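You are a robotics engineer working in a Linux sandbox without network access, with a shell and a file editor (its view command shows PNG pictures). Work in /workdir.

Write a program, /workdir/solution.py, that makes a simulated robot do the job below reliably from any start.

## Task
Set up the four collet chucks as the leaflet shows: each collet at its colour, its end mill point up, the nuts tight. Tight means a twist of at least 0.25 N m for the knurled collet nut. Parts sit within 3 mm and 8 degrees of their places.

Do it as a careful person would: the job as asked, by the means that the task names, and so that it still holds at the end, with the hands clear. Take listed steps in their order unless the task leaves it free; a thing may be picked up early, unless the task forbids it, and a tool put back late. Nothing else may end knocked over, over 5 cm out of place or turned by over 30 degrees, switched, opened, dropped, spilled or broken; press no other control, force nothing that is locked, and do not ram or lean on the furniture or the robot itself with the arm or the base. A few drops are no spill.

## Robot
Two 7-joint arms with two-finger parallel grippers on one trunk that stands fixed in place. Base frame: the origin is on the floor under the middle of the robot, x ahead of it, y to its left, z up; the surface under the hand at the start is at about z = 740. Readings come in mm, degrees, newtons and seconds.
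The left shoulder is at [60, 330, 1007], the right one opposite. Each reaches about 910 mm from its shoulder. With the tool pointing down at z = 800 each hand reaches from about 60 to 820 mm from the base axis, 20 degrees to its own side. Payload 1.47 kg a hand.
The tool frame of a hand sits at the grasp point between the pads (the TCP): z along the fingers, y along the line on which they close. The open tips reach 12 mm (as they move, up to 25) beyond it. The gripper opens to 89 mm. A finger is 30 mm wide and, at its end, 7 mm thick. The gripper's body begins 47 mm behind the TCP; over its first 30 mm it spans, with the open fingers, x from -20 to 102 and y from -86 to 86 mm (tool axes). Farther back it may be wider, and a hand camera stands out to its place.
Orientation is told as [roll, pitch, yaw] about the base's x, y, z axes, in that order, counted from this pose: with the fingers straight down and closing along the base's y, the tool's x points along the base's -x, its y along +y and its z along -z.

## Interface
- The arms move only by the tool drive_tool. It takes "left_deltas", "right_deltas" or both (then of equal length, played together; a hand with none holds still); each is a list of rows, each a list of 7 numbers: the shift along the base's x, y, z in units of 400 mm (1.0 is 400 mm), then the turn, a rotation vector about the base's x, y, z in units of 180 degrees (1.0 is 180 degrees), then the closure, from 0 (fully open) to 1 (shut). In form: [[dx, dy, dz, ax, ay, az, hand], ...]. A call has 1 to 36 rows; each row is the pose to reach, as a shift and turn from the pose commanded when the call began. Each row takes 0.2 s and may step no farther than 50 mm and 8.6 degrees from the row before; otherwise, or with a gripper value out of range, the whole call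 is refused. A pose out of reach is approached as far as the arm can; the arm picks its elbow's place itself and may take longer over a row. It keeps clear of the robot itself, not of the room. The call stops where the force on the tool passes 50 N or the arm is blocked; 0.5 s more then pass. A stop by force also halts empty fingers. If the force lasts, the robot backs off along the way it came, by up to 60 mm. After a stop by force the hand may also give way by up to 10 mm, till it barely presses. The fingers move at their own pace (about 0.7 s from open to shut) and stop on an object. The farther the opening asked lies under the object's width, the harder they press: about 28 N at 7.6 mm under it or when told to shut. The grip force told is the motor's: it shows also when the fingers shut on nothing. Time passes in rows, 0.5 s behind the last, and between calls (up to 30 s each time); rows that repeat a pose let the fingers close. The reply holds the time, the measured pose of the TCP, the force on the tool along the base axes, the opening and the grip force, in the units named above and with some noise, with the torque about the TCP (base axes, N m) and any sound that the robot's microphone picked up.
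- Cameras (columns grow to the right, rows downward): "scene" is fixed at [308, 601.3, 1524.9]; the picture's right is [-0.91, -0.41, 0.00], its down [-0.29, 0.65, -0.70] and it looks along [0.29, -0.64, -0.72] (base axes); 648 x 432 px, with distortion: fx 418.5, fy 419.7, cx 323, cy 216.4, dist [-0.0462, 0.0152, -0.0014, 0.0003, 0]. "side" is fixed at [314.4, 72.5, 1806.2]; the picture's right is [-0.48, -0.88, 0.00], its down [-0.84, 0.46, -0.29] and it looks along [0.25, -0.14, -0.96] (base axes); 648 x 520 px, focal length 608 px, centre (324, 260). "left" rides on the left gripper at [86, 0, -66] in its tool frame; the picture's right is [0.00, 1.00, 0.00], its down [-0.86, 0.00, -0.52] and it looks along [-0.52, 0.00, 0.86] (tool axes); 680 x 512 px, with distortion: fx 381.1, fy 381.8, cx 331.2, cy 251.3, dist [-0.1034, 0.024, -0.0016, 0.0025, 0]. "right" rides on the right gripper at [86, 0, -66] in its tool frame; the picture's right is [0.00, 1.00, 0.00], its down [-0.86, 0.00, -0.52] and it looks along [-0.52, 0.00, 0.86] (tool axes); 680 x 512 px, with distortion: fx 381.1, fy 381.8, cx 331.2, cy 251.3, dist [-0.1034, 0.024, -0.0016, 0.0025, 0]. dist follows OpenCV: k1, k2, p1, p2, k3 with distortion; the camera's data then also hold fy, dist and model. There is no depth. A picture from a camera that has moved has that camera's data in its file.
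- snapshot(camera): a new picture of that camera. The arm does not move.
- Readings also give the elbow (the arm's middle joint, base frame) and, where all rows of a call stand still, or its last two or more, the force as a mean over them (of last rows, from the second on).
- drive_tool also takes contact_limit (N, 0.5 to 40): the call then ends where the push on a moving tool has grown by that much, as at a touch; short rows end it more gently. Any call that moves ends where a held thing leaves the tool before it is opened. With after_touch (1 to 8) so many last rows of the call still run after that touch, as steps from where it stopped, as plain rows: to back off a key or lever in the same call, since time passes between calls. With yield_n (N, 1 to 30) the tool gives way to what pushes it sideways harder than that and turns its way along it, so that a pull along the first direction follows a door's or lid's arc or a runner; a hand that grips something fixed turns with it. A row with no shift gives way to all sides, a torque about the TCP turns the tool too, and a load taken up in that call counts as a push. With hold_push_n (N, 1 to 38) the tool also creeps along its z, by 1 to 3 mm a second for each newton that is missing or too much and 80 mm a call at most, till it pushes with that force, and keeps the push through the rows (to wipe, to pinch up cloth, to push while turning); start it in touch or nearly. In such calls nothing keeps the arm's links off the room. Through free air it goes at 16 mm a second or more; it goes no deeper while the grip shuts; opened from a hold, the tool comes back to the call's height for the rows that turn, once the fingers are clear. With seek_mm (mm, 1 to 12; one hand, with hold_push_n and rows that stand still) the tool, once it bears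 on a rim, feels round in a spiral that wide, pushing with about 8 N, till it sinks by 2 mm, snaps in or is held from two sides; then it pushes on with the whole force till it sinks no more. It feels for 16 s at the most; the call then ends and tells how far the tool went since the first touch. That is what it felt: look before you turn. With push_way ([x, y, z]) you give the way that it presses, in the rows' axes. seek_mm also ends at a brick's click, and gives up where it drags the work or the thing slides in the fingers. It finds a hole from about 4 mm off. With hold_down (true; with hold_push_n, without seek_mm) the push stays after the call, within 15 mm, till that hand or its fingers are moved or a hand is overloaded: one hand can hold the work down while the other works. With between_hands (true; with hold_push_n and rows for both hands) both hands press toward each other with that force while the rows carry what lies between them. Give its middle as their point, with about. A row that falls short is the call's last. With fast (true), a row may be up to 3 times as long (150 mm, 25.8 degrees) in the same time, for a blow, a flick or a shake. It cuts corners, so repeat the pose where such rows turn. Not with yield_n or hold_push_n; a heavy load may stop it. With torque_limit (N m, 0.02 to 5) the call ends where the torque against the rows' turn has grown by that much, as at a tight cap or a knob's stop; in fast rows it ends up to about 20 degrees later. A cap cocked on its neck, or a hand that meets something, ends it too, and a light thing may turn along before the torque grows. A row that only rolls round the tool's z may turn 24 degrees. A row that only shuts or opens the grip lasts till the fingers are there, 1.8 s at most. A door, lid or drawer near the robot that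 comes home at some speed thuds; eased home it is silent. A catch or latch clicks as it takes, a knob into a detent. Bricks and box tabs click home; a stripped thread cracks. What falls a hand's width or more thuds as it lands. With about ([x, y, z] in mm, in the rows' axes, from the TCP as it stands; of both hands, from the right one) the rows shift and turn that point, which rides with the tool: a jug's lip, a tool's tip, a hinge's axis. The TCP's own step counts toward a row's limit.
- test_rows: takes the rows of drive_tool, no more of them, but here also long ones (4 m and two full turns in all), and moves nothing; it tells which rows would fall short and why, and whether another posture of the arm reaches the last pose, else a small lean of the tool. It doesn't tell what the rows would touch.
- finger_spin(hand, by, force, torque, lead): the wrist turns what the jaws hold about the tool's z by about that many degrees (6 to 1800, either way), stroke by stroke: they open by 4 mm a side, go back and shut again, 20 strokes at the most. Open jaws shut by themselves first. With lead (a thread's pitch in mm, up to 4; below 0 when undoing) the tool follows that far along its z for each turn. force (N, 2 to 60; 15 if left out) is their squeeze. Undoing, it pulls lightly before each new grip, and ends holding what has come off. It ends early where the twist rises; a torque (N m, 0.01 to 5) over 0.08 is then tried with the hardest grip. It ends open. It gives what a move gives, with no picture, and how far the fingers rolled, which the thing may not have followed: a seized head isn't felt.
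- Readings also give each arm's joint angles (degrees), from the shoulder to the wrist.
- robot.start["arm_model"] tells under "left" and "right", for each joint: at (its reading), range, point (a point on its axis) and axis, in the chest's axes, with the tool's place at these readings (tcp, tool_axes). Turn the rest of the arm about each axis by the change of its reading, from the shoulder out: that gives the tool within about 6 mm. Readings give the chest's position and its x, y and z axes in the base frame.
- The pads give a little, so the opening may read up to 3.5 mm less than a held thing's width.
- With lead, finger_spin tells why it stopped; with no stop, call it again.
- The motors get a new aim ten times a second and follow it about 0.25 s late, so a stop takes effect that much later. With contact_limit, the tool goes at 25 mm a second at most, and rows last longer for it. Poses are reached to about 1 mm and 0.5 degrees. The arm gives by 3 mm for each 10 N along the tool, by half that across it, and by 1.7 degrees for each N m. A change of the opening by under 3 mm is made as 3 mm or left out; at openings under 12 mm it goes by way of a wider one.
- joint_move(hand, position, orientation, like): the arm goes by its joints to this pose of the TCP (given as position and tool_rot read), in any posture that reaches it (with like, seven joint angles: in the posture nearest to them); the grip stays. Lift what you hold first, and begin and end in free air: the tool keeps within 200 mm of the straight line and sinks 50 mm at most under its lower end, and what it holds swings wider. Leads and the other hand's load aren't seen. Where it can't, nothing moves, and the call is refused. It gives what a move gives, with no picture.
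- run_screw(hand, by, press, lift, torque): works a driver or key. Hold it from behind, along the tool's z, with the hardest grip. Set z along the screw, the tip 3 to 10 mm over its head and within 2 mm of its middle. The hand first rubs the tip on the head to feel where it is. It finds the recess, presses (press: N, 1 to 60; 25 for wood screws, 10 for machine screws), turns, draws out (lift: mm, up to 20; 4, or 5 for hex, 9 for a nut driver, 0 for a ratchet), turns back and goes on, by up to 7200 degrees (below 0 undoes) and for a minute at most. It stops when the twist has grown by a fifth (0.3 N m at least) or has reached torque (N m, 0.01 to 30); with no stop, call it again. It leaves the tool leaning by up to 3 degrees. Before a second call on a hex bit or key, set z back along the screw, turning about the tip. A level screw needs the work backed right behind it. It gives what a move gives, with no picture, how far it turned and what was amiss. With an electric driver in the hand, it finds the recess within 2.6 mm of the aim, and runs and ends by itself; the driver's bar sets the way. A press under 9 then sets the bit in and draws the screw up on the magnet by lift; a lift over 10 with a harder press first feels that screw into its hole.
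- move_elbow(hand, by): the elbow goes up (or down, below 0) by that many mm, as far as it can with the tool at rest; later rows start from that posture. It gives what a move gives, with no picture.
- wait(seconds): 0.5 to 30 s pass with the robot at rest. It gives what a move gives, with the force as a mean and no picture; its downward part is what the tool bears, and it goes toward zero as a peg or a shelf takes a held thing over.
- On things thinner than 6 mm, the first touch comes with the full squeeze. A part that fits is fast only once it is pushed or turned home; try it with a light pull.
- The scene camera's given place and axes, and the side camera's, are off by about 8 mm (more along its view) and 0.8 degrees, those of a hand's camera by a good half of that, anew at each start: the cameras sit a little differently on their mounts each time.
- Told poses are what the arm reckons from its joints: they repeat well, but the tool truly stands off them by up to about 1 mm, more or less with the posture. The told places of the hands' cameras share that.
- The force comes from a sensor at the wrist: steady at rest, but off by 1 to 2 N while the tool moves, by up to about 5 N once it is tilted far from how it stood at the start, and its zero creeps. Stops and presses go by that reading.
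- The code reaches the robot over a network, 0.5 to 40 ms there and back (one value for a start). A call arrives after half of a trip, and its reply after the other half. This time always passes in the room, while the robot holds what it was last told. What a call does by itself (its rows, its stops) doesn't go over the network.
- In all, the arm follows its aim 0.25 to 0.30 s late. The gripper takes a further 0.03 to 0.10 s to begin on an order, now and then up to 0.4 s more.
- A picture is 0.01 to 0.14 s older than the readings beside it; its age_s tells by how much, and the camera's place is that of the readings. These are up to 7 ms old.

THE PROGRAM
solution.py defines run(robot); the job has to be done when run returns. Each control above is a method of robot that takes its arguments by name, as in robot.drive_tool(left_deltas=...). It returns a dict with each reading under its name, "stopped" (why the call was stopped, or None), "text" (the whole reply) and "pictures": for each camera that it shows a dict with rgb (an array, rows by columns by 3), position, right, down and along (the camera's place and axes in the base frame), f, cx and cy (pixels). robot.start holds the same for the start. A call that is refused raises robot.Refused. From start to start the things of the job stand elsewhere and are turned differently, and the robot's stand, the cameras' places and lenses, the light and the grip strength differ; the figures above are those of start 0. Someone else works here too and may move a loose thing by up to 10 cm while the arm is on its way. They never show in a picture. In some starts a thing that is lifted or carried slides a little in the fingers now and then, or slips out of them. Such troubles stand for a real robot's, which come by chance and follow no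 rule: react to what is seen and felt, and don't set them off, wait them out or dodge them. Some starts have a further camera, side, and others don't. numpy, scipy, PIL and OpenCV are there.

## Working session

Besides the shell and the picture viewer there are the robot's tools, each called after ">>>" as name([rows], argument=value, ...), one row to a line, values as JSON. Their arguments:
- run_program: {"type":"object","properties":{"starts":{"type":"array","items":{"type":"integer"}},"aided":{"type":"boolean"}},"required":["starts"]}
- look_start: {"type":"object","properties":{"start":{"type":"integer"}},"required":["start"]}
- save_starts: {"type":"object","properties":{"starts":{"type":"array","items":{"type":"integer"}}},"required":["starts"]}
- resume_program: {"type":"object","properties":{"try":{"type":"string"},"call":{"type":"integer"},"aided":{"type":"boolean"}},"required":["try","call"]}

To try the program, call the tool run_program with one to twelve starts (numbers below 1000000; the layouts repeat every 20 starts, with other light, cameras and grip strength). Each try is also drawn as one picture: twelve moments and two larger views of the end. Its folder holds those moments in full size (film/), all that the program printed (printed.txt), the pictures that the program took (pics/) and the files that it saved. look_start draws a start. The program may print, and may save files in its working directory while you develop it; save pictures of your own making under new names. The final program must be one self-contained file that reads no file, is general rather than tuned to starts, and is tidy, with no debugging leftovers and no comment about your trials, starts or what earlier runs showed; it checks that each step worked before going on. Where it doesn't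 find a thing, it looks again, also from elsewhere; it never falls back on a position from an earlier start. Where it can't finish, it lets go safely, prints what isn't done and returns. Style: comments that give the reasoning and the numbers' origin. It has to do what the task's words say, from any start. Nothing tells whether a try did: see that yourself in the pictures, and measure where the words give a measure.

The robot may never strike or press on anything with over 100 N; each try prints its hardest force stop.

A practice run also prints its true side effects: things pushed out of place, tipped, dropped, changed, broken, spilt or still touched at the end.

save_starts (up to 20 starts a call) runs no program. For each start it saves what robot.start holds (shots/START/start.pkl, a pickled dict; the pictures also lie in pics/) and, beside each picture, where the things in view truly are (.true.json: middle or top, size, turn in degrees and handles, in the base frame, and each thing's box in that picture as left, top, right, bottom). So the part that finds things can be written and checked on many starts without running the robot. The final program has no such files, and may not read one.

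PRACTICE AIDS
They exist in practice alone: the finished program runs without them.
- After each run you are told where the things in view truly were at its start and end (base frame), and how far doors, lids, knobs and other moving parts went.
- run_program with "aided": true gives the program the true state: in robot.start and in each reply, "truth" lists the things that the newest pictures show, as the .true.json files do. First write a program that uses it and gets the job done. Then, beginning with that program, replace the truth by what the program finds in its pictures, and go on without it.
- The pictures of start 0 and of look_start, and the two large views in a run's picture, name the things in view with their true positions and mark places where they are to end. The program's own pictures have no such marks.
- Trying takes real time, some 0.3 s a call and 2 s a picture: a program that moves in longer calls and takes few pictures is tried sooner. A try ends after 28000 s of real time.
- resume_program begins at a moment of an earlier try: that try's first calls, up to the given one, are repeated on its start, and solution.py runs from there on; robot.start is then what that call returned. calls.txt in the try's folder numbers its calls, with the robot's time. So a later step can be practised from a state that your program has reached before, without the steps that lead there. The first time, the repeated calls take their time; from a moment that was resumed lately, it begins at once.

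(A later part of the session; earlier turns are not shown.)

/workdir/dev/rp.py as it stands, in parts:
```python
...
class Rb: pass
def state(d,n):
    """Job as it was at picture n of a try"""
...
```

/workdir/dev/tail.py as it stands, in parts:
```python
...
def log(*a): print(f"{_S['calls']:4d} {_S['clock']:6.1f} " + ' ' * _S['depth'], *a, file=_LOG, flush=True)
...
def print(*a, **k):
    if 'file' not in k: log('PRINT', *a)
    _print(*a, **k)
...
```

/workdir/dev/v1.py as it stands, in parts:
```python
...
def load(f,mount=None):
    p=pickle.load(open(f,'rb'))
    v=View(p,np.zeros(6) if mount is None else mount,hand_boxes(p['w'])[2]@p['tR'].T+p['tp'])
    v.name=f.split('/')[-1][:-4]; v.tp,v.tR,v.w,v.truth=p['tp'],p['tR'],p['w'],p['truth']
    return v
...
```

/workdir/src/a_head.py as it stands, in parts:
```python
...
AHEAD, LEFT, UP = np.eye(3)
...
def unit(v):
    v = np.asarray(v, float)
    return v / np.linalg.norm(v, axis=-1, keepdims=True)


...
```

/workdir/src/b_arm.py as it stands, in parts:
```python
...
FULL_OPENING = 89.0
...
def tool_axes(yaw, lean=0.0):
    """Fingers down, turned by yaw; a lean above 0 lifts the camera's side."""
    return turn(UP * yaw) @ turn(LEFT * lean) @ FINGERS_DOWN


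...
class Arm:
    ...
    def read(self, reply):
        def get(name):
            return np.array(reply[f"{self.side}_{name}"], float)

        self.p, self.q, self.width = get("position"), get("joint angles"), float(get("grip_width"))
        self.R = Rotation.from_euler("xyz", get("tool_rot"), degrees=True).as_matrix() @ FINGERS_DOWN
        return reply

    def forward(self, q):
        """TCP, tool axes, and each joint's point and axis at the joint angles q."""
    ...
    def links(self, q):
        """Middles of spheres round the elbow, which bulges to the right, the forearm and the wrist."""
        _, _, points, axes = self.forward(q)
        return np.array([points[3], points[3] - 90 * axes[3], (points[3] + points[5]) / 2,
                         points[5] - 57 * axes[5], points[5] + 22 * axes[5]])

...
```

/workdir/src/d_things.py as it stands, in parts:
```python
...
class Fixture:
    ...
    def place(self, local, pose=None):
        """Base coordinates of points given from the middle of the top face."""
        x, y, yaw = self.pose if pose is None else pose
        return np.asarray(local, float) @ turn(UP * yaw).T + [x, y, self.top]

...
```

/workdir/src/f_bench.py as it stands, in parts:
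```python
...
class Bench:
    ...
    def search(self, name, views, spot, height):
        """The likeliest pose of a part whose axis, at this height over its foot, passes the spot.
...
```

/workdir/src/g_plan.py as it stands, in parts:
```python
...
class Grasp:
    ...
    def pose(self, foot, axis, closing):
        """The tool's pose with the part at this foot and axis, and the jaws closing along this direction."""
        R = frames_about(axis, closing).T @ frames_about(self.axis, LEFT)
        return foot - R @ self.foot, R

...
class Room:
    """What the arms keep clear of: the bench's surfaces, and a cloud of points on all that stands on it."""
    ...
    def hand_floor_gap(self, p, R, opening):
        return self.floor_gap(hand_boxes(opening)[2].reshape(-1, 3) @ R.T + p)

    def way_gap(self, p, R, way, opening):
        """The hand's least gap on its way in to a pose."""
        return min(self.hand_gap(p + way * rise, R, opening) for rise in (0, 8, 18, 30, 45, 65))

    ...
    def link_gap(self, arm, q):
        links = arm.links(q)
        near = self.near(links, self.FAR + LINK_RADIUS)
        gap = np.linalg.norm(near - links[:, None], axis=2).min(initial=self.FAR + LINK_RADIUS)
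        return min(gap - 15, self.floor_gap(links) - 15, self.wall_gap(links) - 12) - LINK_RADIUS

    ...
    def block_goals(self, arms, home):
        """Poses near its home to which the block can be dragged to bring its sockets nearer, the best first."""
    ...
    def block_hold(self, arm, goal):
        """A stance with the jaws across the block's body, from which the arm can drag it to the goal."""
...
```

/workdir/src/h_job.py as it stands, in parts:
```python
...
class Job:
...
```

>>> run_program(starts=[4,6,7,11,12,13,18,19], aided=true)

```text
start 4: the program ran to its end; ended at 1192 s after 562 calls; force stops 0; side effects: none; picture: runs/016_start4/film.png
truly, at the start (base frame, mm): setting block middle [564.0, 112.0, 774.0], turned -137.0 degrees; collet chuck middle [580.0, 410.0, 808.0], turned 90.0 degrees; red collet middle [637.0, -196.0, 763.0], turned 90.0 degrees; six millimetre end mill middle [697.0, -264.0, 774.0], turned 90.0 degrees; collet chuck middle [476.0, 355.0, 792.0], turned -43.0 degrees; yellow collet middle [736.0, -435.0, 757.0], turned 101.0 degrees; eight millimetre end mill middle [697.0, -128.0, 777.0], turned 90.0 degrees; collet chuck middle [660.0, 410.0, 808.0], turned 180.0 degrees; green collet middle [637.0, -128.0, 763.0], turned 90.0 degrees; ten millimetre end mill middle [697.0, -332.0, 782.0], turned 90.0 degrees; collet chuck middle [660.0, 330.0, 808.0], turned 90.0 degrees; blue collet middle [637.0, -264.0, 763.0], turned 90.0 degrees; twelve millimetre end mill middle [697.0, -196.0, 787.0], turned 90.0 degrees; knurled collet nut middle [571.0, -128.0, 767.0], turned 90.0 degrees; knurled collet nut middle [480.0, -186.0, 751.0], turned -69.0 degrees; knurled collet nut middle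 [567.0, -281.0, 767.0], turned -87.0 degrees
truly, at the end (base frame, mm): setting block middle [564.0, 112.0, 774.0], turned -137.0 degrees; collet chuck middle [539.0, 88.0, 806.0], turned 44.0 degrees; red collet middle [641.0, 183.0, 850.0], turned 135.0 degrees; six millimetre end mill middle [641.0, 183.0, 861.0], turned -131.0 degrees; collet chuck middle [488.0, 40.0, 806.0], turned -137.0 degrees; yellow collet middle [589.0, 135.0, 850.0], turned -160.0 degrees; eight millimetre end mill middle [590.0, 136.0, 864.0], turned 114.0 degrees; collet chuck middle [641.0, 183.0, 806.0], turned -135.0 degrees; green collet middle [539.0, 88.0, 850.0], turned 75.0 degrees; ten millimetre end mill middle [539.0, 88.0, 869.0], turned 40.0 degrees; collet chuck middle [589.0, 136.0, 806.0], turned 45.0 degrees; blue collet middle [488.0, 39.0, 850.0], turned 72.0 degrees; twelve millimetre end mill middle [488.0, 39.0, 874.0], turned 42.0 degrees; knurled collet nut middle [641.0, 183.0, 861.0], turned 42.0 degrees; knurled collet nut middle [488.0, 40.0, 861.0], turned 49.0 degrees; knurled collet nut middle [589.0, 136.0, 861.0], turned -28.0 degrees
chuck for the red socket: the right arm was stopped: stopped (right hand): the arm was blocked (forearm on something outside); the commanded pose is now the measured one; looking again
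chuck for the red socket: the right arm was stopped: stopped (right hand): the arm was blocked (forearm on something outside); the commanded pose is now the measured one; looking again
chuck for the red socket: the right arm was stopped: stopped (right hand): the arm was blocked (forearm on something outside); the commanded pose is now the measured one; looking again
chuck for the red socket: the right arm was stopped: stopped (right hand): the arm was blocked (forearm on something outside); the commanded pose is now the measured one; looking again
chuck for the red socket: the right arm was stopped: stopped (right hand): the arm was blocked (forearm on something outside); the commanded pose is now the measured one; looking again
nut for the yellow socket: the nut isn't where it was; looking again
All four chucks are set up.

start 6: the program ran to its end; ended at 1191 s after 580 calls; force stops 0; side effects: none; picture: runs/016_start6/film.png
truly, at the start (base frame, mm): setting block middle [645.0, 131.0, 774.0], turned -29.0 degrees; collet chuck middle [630.0, 410.0, 808.0], turned 90.0 degrees; red collet middle [687.0, -196.0, 763.0], turned 90.0 degrees; six millimetre end mill middle [747.0, -264.0, 774.0], turned 90.0 degrees; collet chuck middle [555.0, 347.0, 792.0], turned 113.0 degrees; yellow collet middle [646.0, -415.0, 757.0], turned 122.0 degrees; eight millimetre end mill middle [747.0, -128.0, 777.0], turned 90.0 degrees; collet chuck middle [710.0, 410.0, 808.0], turned 180.0 degrees; green collet middle [687.0, -128.0, 763.0], turned 90.0 degrees; ten millimetre end mill middle [747.0, -332.0, 782.0], turned 90.0 degrees; collet chuck middle [710.0, 330.0, 808.0], turned 90.0 degrees; blue collet middle [687.0, -264.0, 763.0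], turned 90.0 degrees; twelve millimetre end mill middle [747.0, -196.0, 787.0], turned 90.0 degrees; knurled collet nut middle [621.0, -128.0, 767.0], turned 90.0 degrees; knurled collet nut middle [621.0, -196.0, 767.0], turned 90.0 degrees; knurled collet nut middle [546.0, -262.0, 751.0], turned 96.0 degrees
truly, at the end (base frame, mm): setting block middle [645.0, 131.0, 774.0], turned -29.0 degrees; collet chuck middle [553.0, 183.0, 806.0], turned -28.0 degrees; red collet middle [554.0, 182.0, 850.0], turned 88.0 degrees; six millimetre end mill middle [554.0, 183.0, 861.0], turned 167.0 degrees; collet chuck middle [412.0, -1.0, 792.0], turned -68.0 degrees; yellow collet middle [614.0, 148.0, 850.0], turned -160.0 degrees; eight millimetre end mill middle [614.0, 148.0, 864.0], turned 167.0 degrees; collet chuck middle [614.0, 148.0, 806.0], turned 152.0 degrees; green collet middle [675.0, 114.0, 850.0], turned 72.0 degrees; ten millimetre end mill middle [675.0, 114.0, 869.0], turned 148.0 degrees; collet chuck middle [675.0, 114.0, 806.0], turned -28.0 degrees; blue collet middle [687.0, -264.0, 763.0], turned 90.0 degrees; twelve millimetre end mill middle [747.0, -196.0, 787.0], turned 90.0 degrees; knurled collet nut middle [553.0, 183.0, 861.0], turned -18.0 degrees; knurled collet nut middle [614.0, 148.0, 861.0], turned 136.0 degrees; knurled collet nut middle [675.0, 114.0, 861.0], turned 79.0 degrees
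Not done: the blue chuck, from its chuck on.

start 7: the program ran to its end; ended at 1728 s after 1088 calls; force stops 0; side effects: none; picture: runs/016_start7/film.png
truly, at the start (base frame, mm): setting block middle [601.0, 29.0, 774.0], turned -140.0 degrees; collet chuck middle [580.0, 310.0, 808.0], turned 90.0 degrees; red collet middle [637.0, -296.0, 763.0], turned 90.0 degrees; six millimetre end mill middle [697.0, -364.0, 774.0], turned 90.0 degrees; collet chuck middle [499.0, 258.0, 792.0], turned -130.0 degrees; yellow collet middle [761.0, -504.0, 757.0], turned -94.0 degrees; eight millimetre end mill middle [697.0, -228.0, 777.0], turned 90.0 degrees; collet chuck middle [660.0, 310.0, 808.0], turned -180.0 degrees; green collet middle [637.0, -228.0, 763.0], turned 90.0 degrees; ten millimetre end mill middle [697.0, -432.0, 782.0], turned 90.0 degrees; collet chuck middle [660.0, 230.0, 808.0], turned 90.0 degrees; blue collet middle [637.0, -364.0, 763.0], turned 90.0 degrees; twelve millimetre end mill middle [697.0, -296.0, 787.0], turned 90.0 degrees; knurled collet nut middle [571.0, -228.0, 767.0], turned 90.0 degrees; knurled collet nut middle [571.0, -296.0, 767.0], turned 90.0 degrees; knurled collet nut middle [527.0, -367.0, 760.0], turned -65.0 degrees
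truly, at the end (base frame, mm): setting block middle [601.0, 29.0, 774.0], turned -140.0 degrees; collet chuck middle [681.0, 96.0, 806.0], turned 40.0 degrees; red collet middle [681.0, 97.0, 850.0], turned 68.0 degrees; six millimetre end mill middle [681.0, 97.0, 861.0], turned 98.0 degrees; collet chuck middle [520.0, -38.0, 806.0], turned -141.0 degrees; yellow collet middle [628.0, 51.0, 850.0], turned -11.0 degrees; eight millimetre end mill middle [628.0, 52.0, 864.0], turned 118.0 degrees; collet chuck middle [628.0, 51.0, 806.0], turned -139.0 degrees; green collet middle [627.0, -242.0, 767.0], turned 106.0 degrees; ten millimetre end mill middle [697.0, -432.0, 782.0], turned 90.0 degrees; collet chuck middle [574.0, 7.0, 806.0], turned 39.0 degrees; blue collet middle [520.0, -38.0, 850.0], turned 115.0 degrees; twelve millimetre end mill middle [781.0, -60.0, 746.0], turned -171.0 degrees; knurled collet nut middle [681.0, 96.0, 861.0], turned 64.0 degrees; knurled collet nut middle [628.0, 51.0, 861.0], turned 113.0 degrees; knurled collet nut middle [527.0, -367.0, 760.0], turned -65.0 degrees
collet for the green socket: the part slipped out of the right hand; looking again
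collet for the green socket: the right hand met something on its way in; looking again
collet for the green socket: the right hand met something on its way in; looking again
collet for the green socket: the right hand met something on its way in; looking again
collet for the green socket: the right hand met something on its way in; looking again
collet for the green socket: the right hand met something on its way in; looking again
collet for the green socket: the right hand met something on its way in; looking again
mill for the blue socket: the part slipped out of the right hand; looking again
mill for the blue socket: no hand gets at the blue mill; looking again
mill for the blue socket: the right hand found 0.0 mm in place of 12.0; looking again
mill for the blue socket: no hand gets at the blue mill; looking again
mill for the blue socket: no hand gets at the blue mill; looking again
mill for the blue socket: no hand gets at the blue mill; looking again
mill for the blue socket: no hand gets at the blue mill; looking again
Not done: the green chuck, from its collet on.
Not done: the blue chuck, from its mill on.

start 11: the program ran to its end; ended at 1903 s after 1145 calls; force stops 0; side effects: none; picture: runs/016_start11/film.png
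truly, at the start (base frame, mm): setting block middle [601.0, -143.0, 774.0], turned 3.0 degrees; collet chuck middle [579.0, 263.0, 808.0], turned 90.0 degrees; red collet middle [637.0, -346.0, 763.0], turned 90.0 degrees; six millimetre end mill middle [697.0, -414.0, 774.0], turned 90.0 degrees; collet chuck middle [477.0, 236.0, 792.0], turned -143.0 degrees; yellow collet middle [777.0, -396.0, 757.0], turned -108.0 degrees; eight millimetre end mill middle [697.0, -278.0, 777.0], turned 90.0 degrees; collet chuck middle [659.0, 263.0, 808.0], turned -180.0 degrees; green collet middle [637.0, -278.0, 763.0], turned 90.0 degrees; ten millimetre end mill middle [697.0, -482.0, 782.0], turned 90.0 degrees; collet chuck middle [659.0, 183.0, 808.0], turned 90.0 degrees; blue collet middle [637.0, -414.0, 763.0], turned 90.0 degrees; twelve millimetre end mill middle [697.0, -346.0, 787.0], turned 90.0 degrees; knurled collet nut middle [571.0, -278.0, 767.0], turned 90.0 degrees; knurled collet nut middle [571.0, -346.0, 767.0], turned 90.0 degrees; knurled collet nut middle [509.0, -365.0, 751.0], turned 25.0 degrees
truly, at the end (base frame, mm): setting block middle [601.0, -143.0, 774.0], turned 3.0 degrees; collet chuck middle [636.0, -141.0, 806.0], turned 4.0 degrees; red collet middle [496.0, -149.0, 850.0], turned 108.0 degrees; six millimetre end mill middle [698.0, -387.0, 759.0], turned 179.0 degrees; collet chuck middle [706.0, -137.0, 806.0], turned -175.0 degrees; yellow collet middle [566.0, -145.0, 850.0], turned -81.0 degrees; eight millimetre end mill middle [566.0, -145.0, 864.0], turned 91.0 degrees; collet chuck middle [566.0, -145.0, 806.0], turned 5.0 degrees; green collet middle [636.0, -141.0, 850.0], turned -126.0 degrees; ten millimetre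 end mill middle [636.0, -141.0, 869.0], turned 151.0 degrees; collet chuck middle [496.0, -149.0, 806.0], turned 2.0 degrees; blue collet middle [706.0, -137.0, 850.0], turned 95.0 degrees; twelve millimetre end mill middle [705.0, -137.0, 874.0], turned 63.0 degrees; knurled collet nut middle [566.0, -145.0, 861.0], turned 93.0 degrees; knurled collet nut middle [706.0, -137.0, 861.0], turned -162.0 degrees; knurled collet nut middle [636.0, -141.0, 861.0], turned -43.0 degrees
mill for the red socket: the part slipped out of the right hand; looking again
mill for the red socket: the red mill isn't where it was; looking again
mill for the red socket: no hand gets at the red mill; looking again
mill for the red socket: no hand gets at the red mill; looking again
mill for the red socket: the red mill isn't where it was; looking again
mill for the red socket: the red mill isn't where it was; looking again
mill for the red socket: the red mill isn't where it was; looking again
nut for the yellow socket: the part slipped out of the right hand; looking again
nut for the yellow socket: the part slipped out of the right hand; looking again
nut for the blue socket: the right hand found 43.7 mm in place of 42.0; looking again
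nut for the blue socket: the nut doesn't go into the blue socket; looking again
nut for the blue socket: the right arm finds no clear way; looking again
Not done: the red chuck, from its mill on.

start 12: the program ran to its end; ended at 745 s after 406 calls; force stops 0; side effects: none; picture: runs/016_start12/film.png
truly, at the start (base frame, mm): setting block middle [586.0, 91.0, 774.0], turned 10.0 degrees; collet chuck middle [571.0, 425.0, 808.0], turned 95.0 degrees; red collet middle [637.0, -196.0, 763.0], turned 90.0 degrees; six millimetre end mill middle [697.0, -264.0, 774.0], turned 90.0 degrees; collet chuck middle [506.0, 315.0, 763.0], turned -75.0 degrees; yellow collet middle [771.0, -371.0, 757.0], turned 120.0 degrees; eight millimetre end mill middle [697.0, -128.0, 777.0], turned 90.0 degrees; collet chuck middle [651.0, 433.0, 808.0], turned -175.0 degrees; green collet middle [637.0, -128.0, 763.0], turned 90.0 degrees; ten millimetre end mill middle [697.0, -332.0, 782.0], turned 90.0 degrees; collet chuck middle [658.0, 353.0, 808.0], turned 95.0 degrees; blue collet middle [637.0, -264.0, 763.0], turned 90.0 degrees; twelve millimetre end mill middle [697.0, -196.0, 787.0], turned 90.0 degrees; knurled collet nut middle [571.0, -128.0, 767.0], turned 90.0 degrees; knurled collet nut middle [570.0, -210.0, 767.0], turned -101.0 degrees; knurled collet nut middle [553.0, -285.0, 767.0], turned -74.0 degrees
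truly, at the end (base frame, mm): setting block middle [586.0, 91.0, 774.0], turned 10.0 degrees; collet chuck middle [621.0, 97.0, 806.0], turned 11.0 degrees; red collet middle [637.0, -196.0, 763.0], turned 90.0 degrees; six millimetre end mill middle [697.0, -264.0, 774.0], turned 90.0 degrees; collet chuck middle [336.0, -80.0, 762.0], turned 119.0 degrees; yellow collet middle [552.0, 85.0, 850.0], turned -155.0 degrees; eight millimetre end mill middle [551.0, 85.0, 864.0], turned 90.0 degrees; collet chuck middle [483.0, 74.0, 806.0], turned -172.0 degrees; green collet middle [621.0, 97.0, 850.0], turned 56.0 degrees; ten millimetre end mill middle [621.0, 97.0, 869.0], turned 179.0 degrees; collet chuck middle [552.0, 85.0, 806.0], turned 10.0 degrees; blue collet middle [637.0, -264.0, 763.0], turned 90.0 degrees; twelve millimetre end mill middle [697.0, -196.0, 787.0], turned 90.0 degrees; knurled collet nut middle [552.0, 85.0, 861.0], turned 144.0 degrees; knurled collet nut middle [570.0, -210.0, 767.0], turned -101.0 degrees; knurled collet nut middle [621.0, 97.0, 861.0], turned -7.0 degrees
chuck for the blue socket: the right hand didn't arrive: out of reach; looking again
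chuck for the blue socket: the right arm finds no clear way; looking again
chuck for the blue socket: the right arm finds no clear way; looking again
chuck for the blue socket: the right arm finds no clear way; looking again
chuck for the blue socket: the right arm finds no clear way; looking again
chuck for the blue socket: the right arm finds no clear way; looking again
chuck for the blue socket: the right arm finds no clear way; looking again
collet for the red socket: the right arm finds no clear way; looking again
collet for the red socket: the right arm finds no clear way; looking again
collet for the red socket: the right arm finds no clear way; looking again
collet for the red socket: the right arm finds no clear way; looking again
collet for the red socket: the right arm finds no clear way; looking again
collet for the red socket: the right arm finds no clear way; looking again
collet for the red socket: the right arm finds no clear way; looking again
collet for the yellow socket: the right arm finds no clear way; looking again
collet for the yellow socket: the right arm finds no clear way; looking again
collet for the yellow socket: the right arm finds no clear way; looking again
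collet for the yellow socket: the right arm finds no clear way; looking again
Not done: the blue chuck, from its chuck on.
Not done: the red chuck, from its collet on.

start 13: the program ran to its end; ended at 1068 s after 438 calls; force stops 0; side effects: none; picture: runs/016_start13/film.png
truly, at the start (base frame, mm): setting block middle [511.0, -25.0, 774.0], turned 6.0 degrees; collet chuck middle [528.0, 381.0, 808.0], turned 87.0 degrees; red collet middle [587.0, -246.0, 763.0], turned 90.0 degrees; six millimetre end mill middle [647.0, -314.0, 774.0], turned 90.0 degrees; collet chuck middle [443.0, 331.0, 792.0], turned -178.0 degrees; yellow collet middle [641.0, -443.0, 757.0], turned -69.0 degrees; eight millimetre end mill middle [647.0, -178.0, 777.0], turned 90.0 degrees; collet chuck middle [608.0, 378.0, 808.0], turned 177.0 degrees; green collet middle [583.0, -132.0, 757.0], turned -112.0 degrees; ten millimetre end mill middle [647.0, -382.0, 782.0], turned 90.0 degrees; collet chuck middle [605.0, 298.0, 808.0], turned 87.0 degrees; blue collet middle [587.0, -314.0, 763.0], turned 90.0 degrees; twelve millimetre end mill middle [647.0, -246.0, 787.0], turned 90.0 degrees; knurled collet nut middle [521.0, -178.0, 767.0], turned 90.0 degrees; knurled collet nut middle [521.0, -246.0, 767.0], turned 90.0 degrees; knurled collet nut middle [492.0, -333.0, 767.0], turned 34.0 degrees
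truly, at the end (base frame, mm): setting block middle [511.0, -25.0, 774.0], turned 6.0 degrees; collet chuck middle [476.0, -29.0, 806.0], turned 6.0 degrees; red collet middle [406.0, -36.0, 850.0], turned 104.0 degrees; six millimetre end mill middle [406.0, -36.0, 861.0], turned 87.0 degrees; collet chuck middle [615.0, -15.0, 806.0], turned -175.0 degrees; yellow collet middle [476.0, -29.0, 850.0], turned -38.0 degrees; eight millimetre end mill middle [476.0, -29.0, 864.0], turned -146.0 degrees; collet chuck middle [406.0, -36.0, 806.0], turned -174.0 degrees; green collet middle [546.0, -22.0, 850.0], turned -97.0 degrees; ten millimetre end mill middle [546.0, -22.0, 869.0], turned 123.0 degrees; collet chuck middle [546.0, -22.0, 806.0], turned 6.0 degrees; blue collet middle [615.0, -15.0, 850.0], turned 95.0 degrees; twelve millimetre end mill middle [615.0, -15.0, 874.0], turned 126.0 degrees; knurled collet nut middle [406.0, -36.0, 861.0], turned 142.0 degrees; knurled collet nut middle [476.0, -29.0, 861.0], turned 49.0 degrees; knurled collet nut middle [546.0, -22.0, 861.0], turned -36.0 degrees
All four chucks are set up.

start 18: the program ran to its end; ended at 1330 s after 743 calls; force stops 0; side effects: none; picture: runs/016_start18/film.png
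truly, at the start (base frame, mm): setting block middle [569.0, -74.0, 774.0], turned -6.0 degrees; collet chuck middle [562.0, 254.0, 808.0], turned 92.0 degrees; red collet middle [638.0, -334.0, 763.0], turned 89.0 degrees; six millimetre end mill middle [696.0, -403.0, 774.0], turned 89.0 degrees; collet chuck middle [565.0, 174.0, 808.0], turned -178.0 degrees; yellow collet middle [635.0, -470.0, 763.0], turned 89.0 degrees; eight millimetre end mill middle [700.0, -267.0, 777.0], turned 89.0 degrees; collet chuck middle [642.0, 257.0, 808.0], turned -178.0 degrees; green collet middle [658.0, -224.0, 757.0], turned -134.0 degrees; ten millimetre end mill middle [695.0, -471.0, 782.0], turned 89.0 degrees; collet chuck middle [709.0, 39.0, 763.0], turned -172.0 degrees; blue collet middle [636.0, -402.0, 763.0], turned 89.0 degrees; twelve millimetre end mill middle [698.0, -335.0, 787.0], turned 89.0 degrees; knurled collet nut middle [586.0, -244.0, 767.0], turned -25.0 degrees; knurled collet nut middle [572.0, -332.0, 767.0], turned 89.0 degrees; knurled collet nut middle [490.0, -392.0, 751.0], turned 59.0 degrees
truly, at the end (base frame, mm): setting block middle [569.0, -74.0, 774.0], turned -6.0 degrees; collet chuck middle [604.0, -78.0, 806.0], turned -4.0 degrees; red collet middle [464.0, -64.0, 850.0], turned 115.0 degrees; six millimetre end mill middle [464.0, -64.0, 861.0], turned 124.0 degrees; collet chuck middle [534.0, -71.0, 806.0], turned 176.0 degrees; yellow collet middle [534.0, -72.0, 850.0], turned -151.0 degrees; eight millimetre end mill middle [534.0, -72.0, 864.0], turned -144.0 degrees; collet chuck middle [464.0, -64.0, 806.0], turned 175.0 degrees; green collet middle [604.0, -78.0, 850.0], turned -154.0 degrees; ten millimetre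 end mill middle [604.0, -78.0, 869.0], turned 124.0 degrees; collet chuck middle [673.0, -86.0, 812.0], turned 71.0 degrees; blue collet middle [673.0, -86.0, 856.0], turned 74.0 degrees; twelve millimetre end mill middle [698.0, -335.0, 787.0], turned 89.0 degrees; knurled collet nut middle [534.0, -71.0, 861.0], turned -76.0 degrees; knurled collet nut middle [464.0, -64.0, 861.0], turned 169.0 degrees; knurled collet nut middle [604.0, -78.0, 861.0], turned 87.0 degrees
collet for the blue socket: the right hand found 31.6 mm in place of 25.4; looking again
collet for the blue socket: no blue collet is in view; looking again
collet for the blue socket: no blue collet is in view; looking again
collet for the blue socket: no blue collet is in view; looking again
collet for the blue socket: no blue collet is in view; looking again
collet for the blue socket: no blue collet is in view; looking again
collet for the blue socket: no blue collet is in view; looking again
Not done: the blue chuck, from its collet on.

start 19: the program ran to its end; ended at 1420 s after 708 calls; force stops 0; side effects: none; picture: runs/016_start19/film.png
truly, at the start (base frame, mm): setting block middle [606.0, -3.0, 774.0], turned -4.0 degrees; collet chuck middle [580.0, 360.0, 808.0], turned 90.0 degrees; red collet middle [637.0, -241.0, 763.0], turned 88.0 degrees; six millimetre end mill middle [694.0, -311.0, 774.0], turned 88.0 degrees; collet chuck middle [496.0, 307.0, 792.0], turned 11.0 degrees; yellow collet middle [680.0, -456.0, 757.0], turned -83.0 degrees; eight millimetre end mill middle [699.0, -175.0, 777.0], turned 88.0 degrees; collet chuck middle [660.0, 360.0, 808.0], turned -180.0 degrees; green collet middle [639.0, -173.0, 763.0], turned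 88.0 degrees; ten millimetre end mill middle [692.0, -379.0, 782.0], turned 88.0 degrees; collet chuck middle [660.0, 280.0, 808.0], turned 90.0 degrees; blue collet middle [635.0, -309.0, 763.0], turned 88.0 degrees; twelve millimetre end mill middle [697.0, -243.0, 787.0], turned 88.0 degrees; knurled collet nut middle [573.0, -171.0, 767.0], turned 88.0 degrees; knurled collet nut middle [558.0, -278.0, 767.0], turned -81.0 degrees; knurled collet nut middle [509.0, -340.0, 751.0], turned 101.0 degrees
truly, at the end (base frame, mm): setting block middle [569.0, -24.0, 774.0], turned -5.0 degrees; collet chuck middle [604.0, -27.0, 806.0], turned -4.0 degrees; red collet middle [465.0, -15.0, 850.0], turned 100.0 degrees; six millimetre end mill middle [464.0, -15.0, 861.0], turned 82.0 degrees; collet chuck middle [674.0, -33.0, 806.0], turned -4.0 degrees; yellow collet middle [534.0, -21.0, 850.0], turned -33.0 degrees; eight millimetre end mill middle [534.0, -21.0, 864.0], turned 83.0 degrees; collet chuck middle [534.0, -21.0, 806.0], turned 176.0 degrees; green collet middle [604.0, -27.0, 850.0], turned 69.0 degrees; ten millimetre end mill middle [604.0, -27.0, 869.0], turned 112.0 degrees; collet chuck middle [464.0, -15.0, 806.0], turned -4.0 degrees; blue collet middle [674.0, -33.0, 850.0], turned 91.0 degrees; twelve millimetre end mill middle [674.0, -33.0, 874.0], turned 51.0 degrees; knurled collet nut middle [464.0, -15.0, 861.0], turned 160.0 degrees; knurled collet nut middle [534.0, -21.0, 861.0], turned -71.0 degrees; knurled collet nut middle [604.0, -27.0, 861.0], turned 46.0 degrees
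chuck for the red socket: the right arm was stopped: stopped (right hand): the arm was blocked; the commanded pose is now the measured one; looking again
chuck for the red socket: the right arm was stopped: stopped (right hand): the arm was blocked (forearm on something outside); the commanded pose is now the measured one; looking again
chuck for the red socket: the right arm was stopped: stopped (right hand): the arm was blocked; the commanded pose is now the measured one; looking again
chuck for the blue socket: the block isn't where it was; looking again
chuck for the blue socket: no chuck is in view; looking again
chuck for the blue socket: the chuck isn't where it was; looking again
All four chucks are set up.
```

```bash
cd /workdir; rm -rf runs/016_*/pics; for k in 4 6 7 11 12 13 18 19; do tail -1 runs/016_start$k/log.txt; done; head -32 runs/016_start4/log.txt | cut -c1-250; echo; head -20 runs/016_start19/log.txt | cut -c1-250; grep -h ODD runs/016_*/log.txt | cut -c12-200 | sort | uniq -c | sort -rn | head
```

```text
 562 1191.6  END real 1609 cpu 91 MB 348 pictures 130
 580 1191.4  END real 1409 cpu 149 MB 337 pictures 123
1088 1727.5  END real 1769 cpu 194 MB 349 pictures 359
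1145 1903.2  END real 2181 cpu 178 MB 342 pictures 350
 406  744.5  END real 827 cpu 74 MB 350 pictures 87
 438 1068.0  END real 1465 cpu 57 MB 356 pictures 100
 743 1330.3  END real 1606 cpu 151 MB 344 pictures 229
 708 1420.3  END real 1804 cpu 117 MB 351 pictures 185
   0    0.0  survey 0
   0    0.0   park right
   1    3.5    posture off [ 40.  14. -24.  -8. -13.  -5. -54.] [ -2. -37.   2. 125.   7.  89. -93.]
   1    3.5    joint_move {} [424.3, -260.0, 1093.3] F [0.0, -0.2, 0.1] M [0.02, -0.01, 0.01] w 88.8 d (right hand): the arm was blocked (forearm on something outside); the commanded pose is now the measured one  
   1    3.5    ODD {'the right forearm leant on something, up to 47 N': '', 'hardest press of base, trunk or arm so far': '47 N', 'stops so far': 1, 'stopped (right hand)': 'the arm was blocked (forearm on something outside); the commanded pose is no
   1    3.5  PRINT chuck for the red socket: the right arm was stopped: stopped (right hand): the arm was blocked (forearm on something outside); the commanded pose is now the measured one; looking again
   1    3.5  survey 0
   1    3.5   park right
   2    5.3    posture off [ 43.  15. -26.  -8. -14.  -6. -56.] [ -6. -37.   4. 125.   8.  88. -88.]
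   2    5.3    joint_move {} [428.6, -258.3, 1089.2] F [-0.1, -0.2, 0.0] M [0.03, -0.01, 0.0] w 88.8 d (right hand): the arm was blocked (forearm on something outside); the commanded pose is now the measured one  
   2    5.3    ODD {'the right forearm leant on something, up to 47 N': '', 'hardest press of base, trunk or arm so far': '47 N', 'stops so far': 2, 'stopped (right hand)': 'the arm was blocked (forearm on something outside); the commanded pose is no
   2    5.3  PRINT chuck for the red socket: the right arm was stopped: stopped (right hand): the arm was blocked (forearm on something outside); the commanded pose is now the measured one; looking again
   2    5.3  survey 25
   2    5.3   park right
   3    7.2    posture off [ 39.  15. -23.  -8. -12.  -6. -52.] [ -6. -37.   4. 126.   9.  88. -86.]
   3    7.2    joint_move {} [428.9, -253.6, 1087.6] F [-0.2, -0.1, 0.2] M [0.02, -0.03, 0.0] w 88.8 d (right hand): the arm was blocked (forearm on something outside); the commanded pose is now the measured one  
   3    7.2    ODD {'the right forearm leant on something, up to 114 N': '', 'hardest press of base, trunk or arm so far': '111 N', 'stops so far': 3, 'stopped (right hand)': 'the arm was blocked (forearm on something outside); the commanded pose is 
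   3    7.2  PRINT chuck for the red socket: the right arm was stopped: stopped (right hand): the arm was blocked (forearm on something outside); the commanded pose is now the measured one; looking again
   3    7.2  survey 25
   3    7.2   park right
   4    8.3    posture off [ 37.  13. -22.  -7. -12.  -5. -49.] [ -8. -36.   6. 126.  10.  87. -83.]
   4    8.3    joint_move {} [422.4, -259.6, 1092.0] F [-0.3, 0.1, -0.1] M [-0.02, -0.04, 0.0] w 88.8 d (right hand): the arm was blocked (forearm on something outside); the commanded pose is now the measured one  
   4    8.3    ODD {'the right forearm leant on something, up to 31 N': '', 'hardest press of base, trunk or arm so far': '111 N', 'stops so far': 4, 'stopped (right hand)': 'the arm was blocked (forearm on something outside); the commanded pose is n
   4    8.3  PRINT chuck for the red socket: the right arm was stopped: stopped (right hand): the arm was blocked (forearm on something outside); the commanded pose is now the measured one; looking again
   4    8.3  survey 0
   4    8.3   park right
   5   10.5    posture off [ 38.  15. -22.  -7. -12.  -6. -47.] [-10. -37.   7. 126.  10.  88. -80.]
   5   10.5    joint_move {} [425.1, -250.8, 1086.6] F [-0.3, 0.1, 0.2] M [-0.03, -0.04, 0.0] w 88.8 d (right hand): the arm was blocked (forearm on something outside); the commanded pose is now the measured one  
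   5   10.5    ODD {'the right forearm leant on something, up to 87 N': '', 'hardest press of base, trunk or arm so far': '111 N', 'stops so far': 5, 'stopped (right hand)': 'the arm was blocked (forearm on something outside); the commanded pose is n
   5   10.5  PRINT chuck for the red socket: the right arm was stopped: stopped (right hand): the arm was blocked (forearm on something outside); the commanded pose is now the measured one; looking again
   5   10.5  survey 0
   5   10.5   park right

   0    0.0  survey 0
   0    0.0   park right
   1    2.8    posture off [ 19.   2. -11.  -2.  -7.  -1. -21.] [  20.  -42.  -10.  127.   -4.   91. -109.]
   1    2.8    joint_move {} [353.3, -289.2, 1106.9] F [-0.2, -0.3, -0.2] M [0.05, -0.04, 0.0] w 88.8 stopped (right hand): the arm was blocked; the commanded pose is now the measured one  
   1    2.8    ODD {'the right forearm leant on something, up to 45 N': '', 'stops so far': 1, 'stopped (right hand)': 'the arm was blocked; the commanded pose is now the measured one'}
   1    2.8  PRINT chuck for the red socket: the right arm was stopped: stopped (right hand): the arm was blocked; the commanded pose is now the measured one; looking again
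   1    2.8  survey 0
   1    2.8   park right
   2    4.3    posture off [ 44.   6. -25.  -4. -17.  -1. -50.] [ -5. -45.   5. 130.   6.  92. -79.]
   2    4.3    joint_move {} [351.1, -289.2, 1105.4] F [0.5, 0.4, -0.3] M [-0.05, 0.09, 0.02] w 88.8 d (right hand): the arm was blocked (forearm on something outside); the commanded pose is now the measured one  
   2    4.3    ODD {'the right forearm leant on something, up to 60 N': '', 'hardest press of base, trunk or arm so far': '59 N', 'stops so far': 2, 'stopped (right hand)': 'the arm was blocked (forearm on something outside); the commanded pose is no
   2    4.3  PRINT chuck for the red socket: the right arm was stopped: stopped (right hand): the arm was blocked (forearm on something outside); the commanded pose is now the measured one; looking again
   2    4.3  survey 25
   2    4.3   park right
   3    5.3    posture off [ 43.   6. -25.  -3. -17.  -1. -49.] [ -6. -45.   5. 130.   6.  92. -79.]
   3    5.3    joint_move {} [349.1, -289.1, 1104.7] F [0.0, -0.2, 0.0] M [0.04, 0.01, 0.0] w 88.8 stopped (right hand): the arm was blocked; the commanded pose is now the measured one  
   3    5.3    ODD {'the right forearm leant on something, up to 40 N': '', 'hardest press of base, trunk or arm so far': '59 N', 'stops so far': 3, 'stopped (right hand)': 'the arm was blocked; the commanded pose is now the measured one'}
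   3    5.3  PRINT chuck for the red socket: the right arm was stopped: stopped (right hand): the arm was blocked; the commanded pose is now the measured one; looking again
   3    5.3  survey 25
   3    5.3   park right
    127     ODD {'hardest press of base, trunk or arm so far': '59 N', 'stops so far': 3}
    104     ODD {'hardest press of base, trunk or arm so far': '111 N', 'stops so far': 5}
     85    ODD {'hardest press of base, trunk or arm so far': '59 N', 'stops so far': 3}
     44    ODD {'hardest press of base, trunk or arm so far': '111 N', 'stops so far': 5}
     28      ODD {'hardest press of base, trunk or arm so far': '111 N', 'stops so far': 5}
     16     ODD {"right joints allow a turn about the tool's z of": [350.0, -60.0], 'hardest press of base, trunk or arm so far': '59 N', 'stops so far': 3}
     16      ODD {"left joints allow a turn about the tool's z of": [160.0, -220.0]}
     15    ODD {"right joints allow a turn about the tool's z of": [220.0, -220.0]}
     15     ODD {"right joints allow a turn about the tool's z of": [270.0, -140.0]}
     14      ODD {'hardest press of base, trunk or arm so far': '59 N', 'stops so far': 3}
```

```bash
cd /workdir && cat > /tmp/a.py <<'EOF'
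exec(open('dev/rp.py').read())
import re
for k in (4,19):
    d=f'runs/016_start{k}'
    r=Rb(); r.start=pickle.load(open(d+'/start.pk','rb')); J=Job(r); B=J.bench; room=Room(B); arm=J.arms[1]
    print('start',k,arm.q,'gap',room.link_gap(arm,arm.q),'links',arm.links(arm.q)[:2].round(),'bench',pickle.load(open(d+'/bench.pk','rb'))[:2])
    for l in open(d+'/log.txt'):
        m=re.search(r'posture off \[(.*)\] \[(.*)\]',l)
        if m and int(l.split()[0])<7:
            off,like=(np.array(x.split(),float) for x in m.groups()); q=like+off
            _,_,P,A=arm.forward(q)
            print(q,'gap',round(room.link_gap(arm,q),1),'elbow',P[3].round(),'axis',A[3].round(2),'fore',unit(P[5]-P[3]).round(2))
    print(open(d+'/calls.txt').read().split('\n')[:10])
for k in range(20):
    r=Rb(); r.start=pickle.load(open(f'shots/{k}/start.pkl','rb')); J=Job(r); arm=J.arms[1]; room=Room(J.bench)
    print(k,arm.q.round(),round(room.link_gap(arm,arm.q)),arm.links(arm.q)[1].round(),'| left',J.arms[0].q.round(),round(room.link_gap(J.arms[0],J.arms[0].q)))
EOF
python3 /tmp/a.py
```

```text
start 4 [  44.7  -22.4  -26.4  116.    -9.5   84.3 -158.8] gap -52.970504149882174 links [[  28. -395. 1296.]
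 [  58. -478. 1280.]] bench (array([ 252., -520.]), array([950., 700.]))
[  38.  -23.  -22.  117.   -6.   84. -147.] gap -48.4 elbow [  17. -388. 1296.] axis [-0.3   0.94  0.15] fore [0.95 0.28 0.12]
[  37.  -22.  -22.  117.   -6.   82. -144.] gap -45.2 elbow [  20. -385. 1297.] axis [-0.28  0.95  0.14] fore [0.96 0.27 0.11]
[  33.  -22.  -19.  118.   -3.   82. -138.] gap -40.3 elbow [  16. -379. 1297.] axis [-0.26  0.96  0.12] fore [0.96 0.25 0.1 ]
[  29.  -23.  -16.  119.   -2.   82. -132.] gap -37.5 elbow [   7. -376. 1296.] axis [-0.24  0.96  0.11] fore [0.97 0.23 0.1 ]
[  28.  -22.  -15.  119.   -2.   82. -127.] gap -33.4 elbow [  11. -372. 1298.] axis [-0.24  0.97  0.1 ] fore [0.97 0.23 0.09]
['1 3.5 s joint_move', '2 5.3 s joint_move', '3 7.2 s joint_move', '4 8.3 s joint_move', '5 10.5 s joint_move', '6 12.2 s joint_move', '7 13.9 s joint_move', '8 16.0 s joint_move', '9 18.1 s joint_move', '10 18.1 s snapshot']
start 19 [  54.2  -37.2  -30.   124.1  -17.6   89.3 -150.2] gap -109.40932689848023 links [[  -1. -460. 1268.]
 [  41. -534. 1241.]] bench (array([ 252., -572.]), array([950., 644.]))
[  39.  -40.  -21.  125.  -11.   90. -130.] gap -95.5 elbow [ -45. -440. 1263.] axis [-0.37  0.9   0.23] fore [0.91 0.31 0.27]
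[  39.  -39.  -20.  126.  -11.   91. -129.] gap -91.7 elbow [ -42. -436. 1266.] axis [-0.38  0.9   0.22] fore [0.91 0.33 0.24]
[  37.  -39.  -20.  127.  -11.   91. -128.] gap -89.3 elbow [ -46. -432. 1266.] axis [-0.35  0.91  0.22] fore [0.93 0.31 0.22]
['1 2.8 s joint_move', '2 4.3 s joint_move', '3 5.3 s joint_move', '4 7.1 s joint_move', '5 8.8 s joint_move', '6 12.2 s joint_move', '7 12.2 s snapshot', '8 13.6 s joint_move', '9 14.8 s joint_move', '10 14.8 s snapshot']
0 [-63. -44.  35. 122.  24.  96. 146.] 25 [ -40. -229. 1283.] | left [  37.  -11.    2.  108.    0.   83. -141.] 25
1 [  18.  -25.   -2.  122.   -1.   83. -164.] -17 [  12. -442. 1293.] | left [  42.   -8.  -13.  117.   -2.   70. -150.] 25
2 [-67. -16.  43. 122.  12.  70. 151.] -53 [  38. -353. 1316.] | left [  32.   13.   12.   89.   -3.   79. -136.] 25
3 [-49. -35.  40. 126.  22.  83. 163.] 25 [ -26. -286. 1303.] | left [  27.    2.    8.  109.   -0.   69. -145.] 25
4 [  45.  -22.  -26.  116.  -10.   84. -159.] -53 [  58. -478. 1280.] | left [  34.   -8.    6.  107.    1.   82. -140.] 25
5 [-61. -34.  35. 120.  18.  88. 148.] 12 [ -18. -278. 1303.] | left [  43.    3.    5.  100.   -0.   77. -132.] 25
6 [-53. -32.  42. 127.  21.  79. 160.] 25 [  -8. -294. 1308.] | left [  27.   -5.    3.  117.    0.   68. -150.] 25
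7 [-60. -41.  32. 126.  20.  90. 146.] 25 [ -45. -247. 1288.] | left [  29.    1.    6.  103.   -0.   76. -146.] 25
8 [-64. -36.  51. 120.  27.  85. 159.] 25 [   7. -259. 1305.] | left [  48.  -11.  -20.  113.   -4.   78. -150.] 25
9 [-61. -32.  40. 114.  20.  91. 155.] 25 [  -4. -286. 1308.] | left [  33.   -7.    8.  106.    1.   81. -139.] 25
10 [-67. -23.  35. 120.  13.  80. 143.] -67 [   9. -322. 1314.] | left [  26.    7.   12.   86.   -2.   87. -141.] 25
11 [-70. -26.  43. 115.  18.  85. 148.] -17 [  18. -302. 1314.] | left [  42.   16.    3.   87.   -1.   77. -135.] 25
12 [-52. -39.  38. 119.  23.  94. 161.] 25 [ -39. -267. 1295.] | left [  28.   -5.    3.  109.    0.   76. -150.] 25
13 [-69. -20.  44. 122.  14.  73. 149.] -42 [  32. -335. 1317.] | left [  25.    5.   13.  100.   -1.   75. -142.] 25
14 [-56. -33.  40. 128.  21.  79. 155.] 25 [ -12. -287. 1307.] | left [  24.    3.   11.  112.   -1.   66. -145.] 25
15 [-54. -49.  40. 127.  29.  93. 157.] 25 [ -59. -225. 1274.] | left [   6.    5.   23.  101.   -2.   75. -151.] 25
16 [-59. -33.  40. 121.  21.  86. 155.] 25 [  -9. -282. 1306.] | left [  25.    8.   15.   92.   -2.   81. -140.] 25
17 [-62. -39.  34. 123.  20.  91. 146.] 25 [ -33. -253. 1293.] | left [  37.   14.    7.   97.   -2.   69. -136.] 25
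18 [-74. -30.  42. 120.  20.  84. 142.] -24 [  11. -278. 1310.] | left [  26.    7.   13.   87.   -2.   86. -141.] 25
19 [  54.  -37.  -30.  124.  -18.   89. -150.] -109 [  41. -534. 1241.] | left [  30.   10.   11.   81.   -2.   89. -139.] 25
```

```bash
cd /workdir && cat > dev/lg.sh <<'EOF'
#!/bin/bash
# lg.sh RUN START FROM TO [width]: log lines by call number
awk -v a=$3 -v b=$4 '$1>=a && $1<=b' /workdir/runs/$1_start$2/log.txt | grep -v "ODD\|posture off\|park \|locate =\|advance \|= True" | sed 's/l changed by as much.*/touch/; s/; the commanded pose.*//; s/  */ /g; s/\[ /[/g; s/= None //' | cut -c1-${5:-190}
EOF
chmod +x dev/lg.sh; grep -n "bring_block\|drag" runs/016_start{6,19}/log.txt | cut -c1-200; cat > /tmp/a.py <<'EOF'
exec(open('dev/rp.py').read())
d='runs/016_start6'; J,B,a,p=state(d,27); room=Room(B); blk=B.fixtures['block']; print(blk.pose,len(B.parts))
G=room.block_goals(J.arms,blk.pose); print(len(G),G[:3])
for arm in J.arms:
    print(arm.side,room.block_hold(arm,G[0]) if G else None)
for station, flip, lean in itertools.product((-80,0,80), (0,), (0, 25)):
    R = tool_axes(blk.pose[2] + flip, lean); p = blk.place([station, 0, -22])
    print(station,lean,room.way_gap(p, R, UP, FULL_OPENING), room.hand_floor_gap(p, R, 70))
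d='runs/016_start4'
r=Rb(); r.start=pickle.load(open(d+'/start.pk','rb')); J=Job(r); room=Room(J.bench); arm=J.arms[1]
print([round(room.link_gap(arm,q),1) for q in np.linspace(arm.q,[ -2,-37,2,125,7,89,-93],15)])
EOF
python3 /tmp/a.py
```

```text
runs/016_start6/log.txt:25:  69   89.8  bring_block = None stretch 722 moved [0. 0. 0.] cpu3.2
runs/016_start19/log.txt:82:  72   90.6   drag right [c2.0 [605.6  -2.8 780. ] z[  0   0 -10] q[  31   37    0   80    0   62 -145]] [567.5 -24.8 355.8]
runs/016_start19/log.txt:98:  87  125.0   drag right [c1.9 [578.7 -23.7 780. ] z[  0   0 -10] q[  31   31    0   91    0   58 -146]] [567.5 -24.8 355.8]
runs/016_start19/log.txt:113: 101  148.3   drag right [c1.9 [569.6 -26.6 780. ] z[  0   0 -10] q[  31   29    0   94    0   57 -146]] [567.5 -24.8 350.8]
runs/016_start19/log.txt:128: 115  171.2   drag right [c1.9 [569.4 -26.4 780. ] z[  0   0 -10] q[  31   29    0   94    0   57 -146]] [567.5 -24.8 350.8]
runs/016_start19/log.txt:143: 129  194.0   drag right [c5.1 [489.6 -22.2 780. ] z[  0   0 -10] q[  36   17    0  112    0   51 -141]] [567.5 -24.8 350.8]
runs/016_start19/log.txt:158: 143  217.0  bring_block = None stretch 682 moved [-36.5 -21.1  -0.2] cpu6.5
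runs/016_start19/log.txt:358: 281  420.1  bring_block = None stretch 681 moved [-37.6 -20.8  -1. ] 
runs/016_start19/log.txt:397: 327  485.7  bring_block = None stretch 681 moved [-37.9 -20.6  -1. ] 
runs/016_start19/log.txt:447: 379  573.2  bring_block = None stretch 680 moved [-37.9 -20.8  -1. ] 
[645.51 130.18 330.49] 16
407 [array([604.17, 145.23, 330.49]), array([607.41, 152.18, 330.49]), array([602.18, 137.82, 330.49])]
left None
right None
-80 0 9.499999999999929 -40.466483264210524
-80 25 2.5638880168272067 -45.075591507646436
0 0 9.499999999999964 -40.466483264210524
0 25 0.873414969864406 -45.075591507646436
80 0 9.499999999999936 -40.466483264210524
80 25 5.0995975872714325 -45.075591507646436
[np.float64(-53.0), np.float64(-53.4), np.float64(-53.2), np.float64(-52.1), np.float64(-50.3), np.float64(-47.7), np.float64(-44.2), np.float64(-40.0), np.float64(-35.0), np.float64(-29.1), np.float64(-22.5), np.float64(-15.1), np.float64(-7.0), np.float64(1.9), np.float64(11.4)]
```

```bash
cd /workdir && dev/lg.sh 016 19 205 281; echo ------; grep -n "advance chuck 3" runs/016_start18/log.txt | head -3; 
```

```text
 210 331.1 take_stock <nut [558.1 -279. 767. ] t0 s0.74> <yellow collet [679.8 -455.8 757. ] t0 s0.74> <nut [561.5 -459.7 751. ] t0 s0.69> <nut [511.2 -342. 751. ] t0 s0.68> <chuck [496.5 30
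 210 331.1 plan <chuck [496.5 307.2 792. ] t0 s0.58!> 3
 210 331.1 = (left [c1.4 [495.9 304.1 837.6] z[1 3 -10] q[10 0 0 132 -20 49 101]] G(chuck foot[-22.1 -0. 95.1] ax[14.8 0. -55.3] o52)) cpu2.9
 210 331.1 take left [c1.4 [495.9 304.1 837.6] z[1 3 -10] q[10 0 0 132 -20 49 101]] G(chuck foot[-22.1 -0. 95.1] ax[14.8 0. -55.3] o52)
 213 336.5 confirm 0.42 [-0.4 0. 0. ] err[0.1 0.3 0. ] T0
 216 341.2 close_on w31.6 off[-0.1 0.5 -0.4] 
 217 342.3 put_in left 3
 221 347.6 lower left 3 [c0.5 [669.9 -33.3 851.2] z[2 -1 -10] q[31 39 0 73 -3 53 12]]
 222 347.6 check_hold = (0.44 0.46) G(chuck foot[-22.7 0. 94.6] ax[14.9 -0. -55.3] o52) err[-0.2 -0.3 -0.2] T1 
 222 347.6 track = 0.84 block[569.2 -22.4 353.7] 
 224 352.1 drive_tool {'contact_limit': 6.0} [670.7, -32.9, 856.9] F [0.9, -0.2, -3.3] M [-0.02, -0.06, 0.03] w 31.6 touch
 226 354.2 let_go = <chuck [673.3 -33.8 811.7] t0 s0.00> 
 227 354.2 track = 0.82 block[569. -20.8 353.2] 
 227 354.2 height_seen = 6.13 mark 0.44 err[0.3 0.7 0.1] T0 
 227 354.2 plan <chuck [673.3 -33.3 812.1] t0 s0.00!> 3
 227 354.2 = (right [c2.2 [673.3 -33.3 854.7] z[0 0 -10] q[26 48 0 56 0 75 52]] G(chuck foot[-0. -0. 94.6] ax[0. 0. -57.3] o52)) 
 227 354.2 take right [c2.2 [673.3 -33.3 854.7] z[0 0 -10] q[26 48 0 56 0 75 52]] G(chuck foot[-0. -0. 94.6] ax[0. 0. -57.3] o52)
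 234 365.2 track = 0.00 block[569. -20.8 353.2] 
 234 365.2 PRINT chuck for the blue socket: the block isn't where it was; looking again
 234 365.2 survey 0
 281 420.1 take_stock <yellow collet [679.1 -455.4 757. ] t0 s0.82> <nut [557.9 -279. 767. ] t0 s0.80> <nut [561.6 -460.8 751. ] t0 s0.76> <nut [511. -341.7 751. ] t0 s0.75> <chuck [816.8 23
 281 420.1 bring_block stretch 681 moved [-37.6 -20.8 -1. ] 
 281 420.1 inspect <chuck [816.8 23.1 768.8] t100 s0.29>
------
126: 134  195.6  advance chuck 3
131: 142  204.8  advance chuck 3
```

```bash
cd /workdir && awk '/advance chuck 3/{f=1} /advance collet 0/{f=0} f' runs/016_start18/log.txt | grep -v "ODD\|posture off\|park \|locate =\|advance \|= True" | sed 's/l changed by as much.*/touch/; s/; the commanded pose.*//; s/  */ /g; s/\[ /[/g; s/= None //' | cut -c1-200
```

```text
 134 195.6 inspect <chuck [711.6 38. 760.1] t90 s0.55>
 142 204.8 take_stock <nut [589.3 -242.5 767. ] t0 s0.74> <nut [491.4 -388.6 751. ] t0 s0.72> <nut [570. -520.6 751. ] t0 s0.63> <green collet [657.8 -222.5 757. ] t0 s0.68> <chuck [710.3 38.6 760.1] 
 142 204.8 plan <chuck [710.3 38.6 760.1] t90 s0.62!> 3
 142 204.8 = (right [c6.3 [714.7 -0. 779. ] z[0 3 -10] q[22 64 0 42 16 70 101]] G(chuck foot[-82.8 0. 42. ] ax[55.3 -0. -14.8] o52)) cpu6.4
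 142 204.8 take right [c6.3 [714.7 -0. 779. ] z[0 3 -10] q[22 64 0 42 16 70 101]] G(chuck foot[-82.8 0. 42. ] ax[55.3 -0. -14.8] o52)
 149 220.7 confirm 0.49 [-1.6 4.6 0. ] err[-0.3 4.3 -2.9] T90
 152 225.8 close_on w31.6 off[0.4 0.5 1.2] 
 153 227.1 put_in right 3
 157 235.7 lower right 3 [c4.0 [676.2 -105.7 844.4] z[-1 10 -3] q[-1 51 0 73 72 89 -125]]
 158 235.7 check_hold = (0.49 0.53) G(chuck foot[-82. 0. 43.1] ax[55.3 0. -14.9] o52) err[-0.2 3.5 -2.3] T0 
 158 235.7 track = 0.55 block[567.6 -72.7 353.8] 
 160 240.2 drive_tool {'contact_limit': 6.0} [675.1, -102.6, 847.8] F [0.7, 1.0, -4.2] M [-0.04, -0.02, 0.02] w 31.6 touch
 162 242.3 let_go = <chuck [672.1 -82.3 809.5] t0 s0.00> 
 163 242.3 track = 0.79 block[568.4 -72.4 353.8] 
 163 242.3 height_seen = 2.79 mark 0.45 err[0.7 2.3 -3.2] T0 
```

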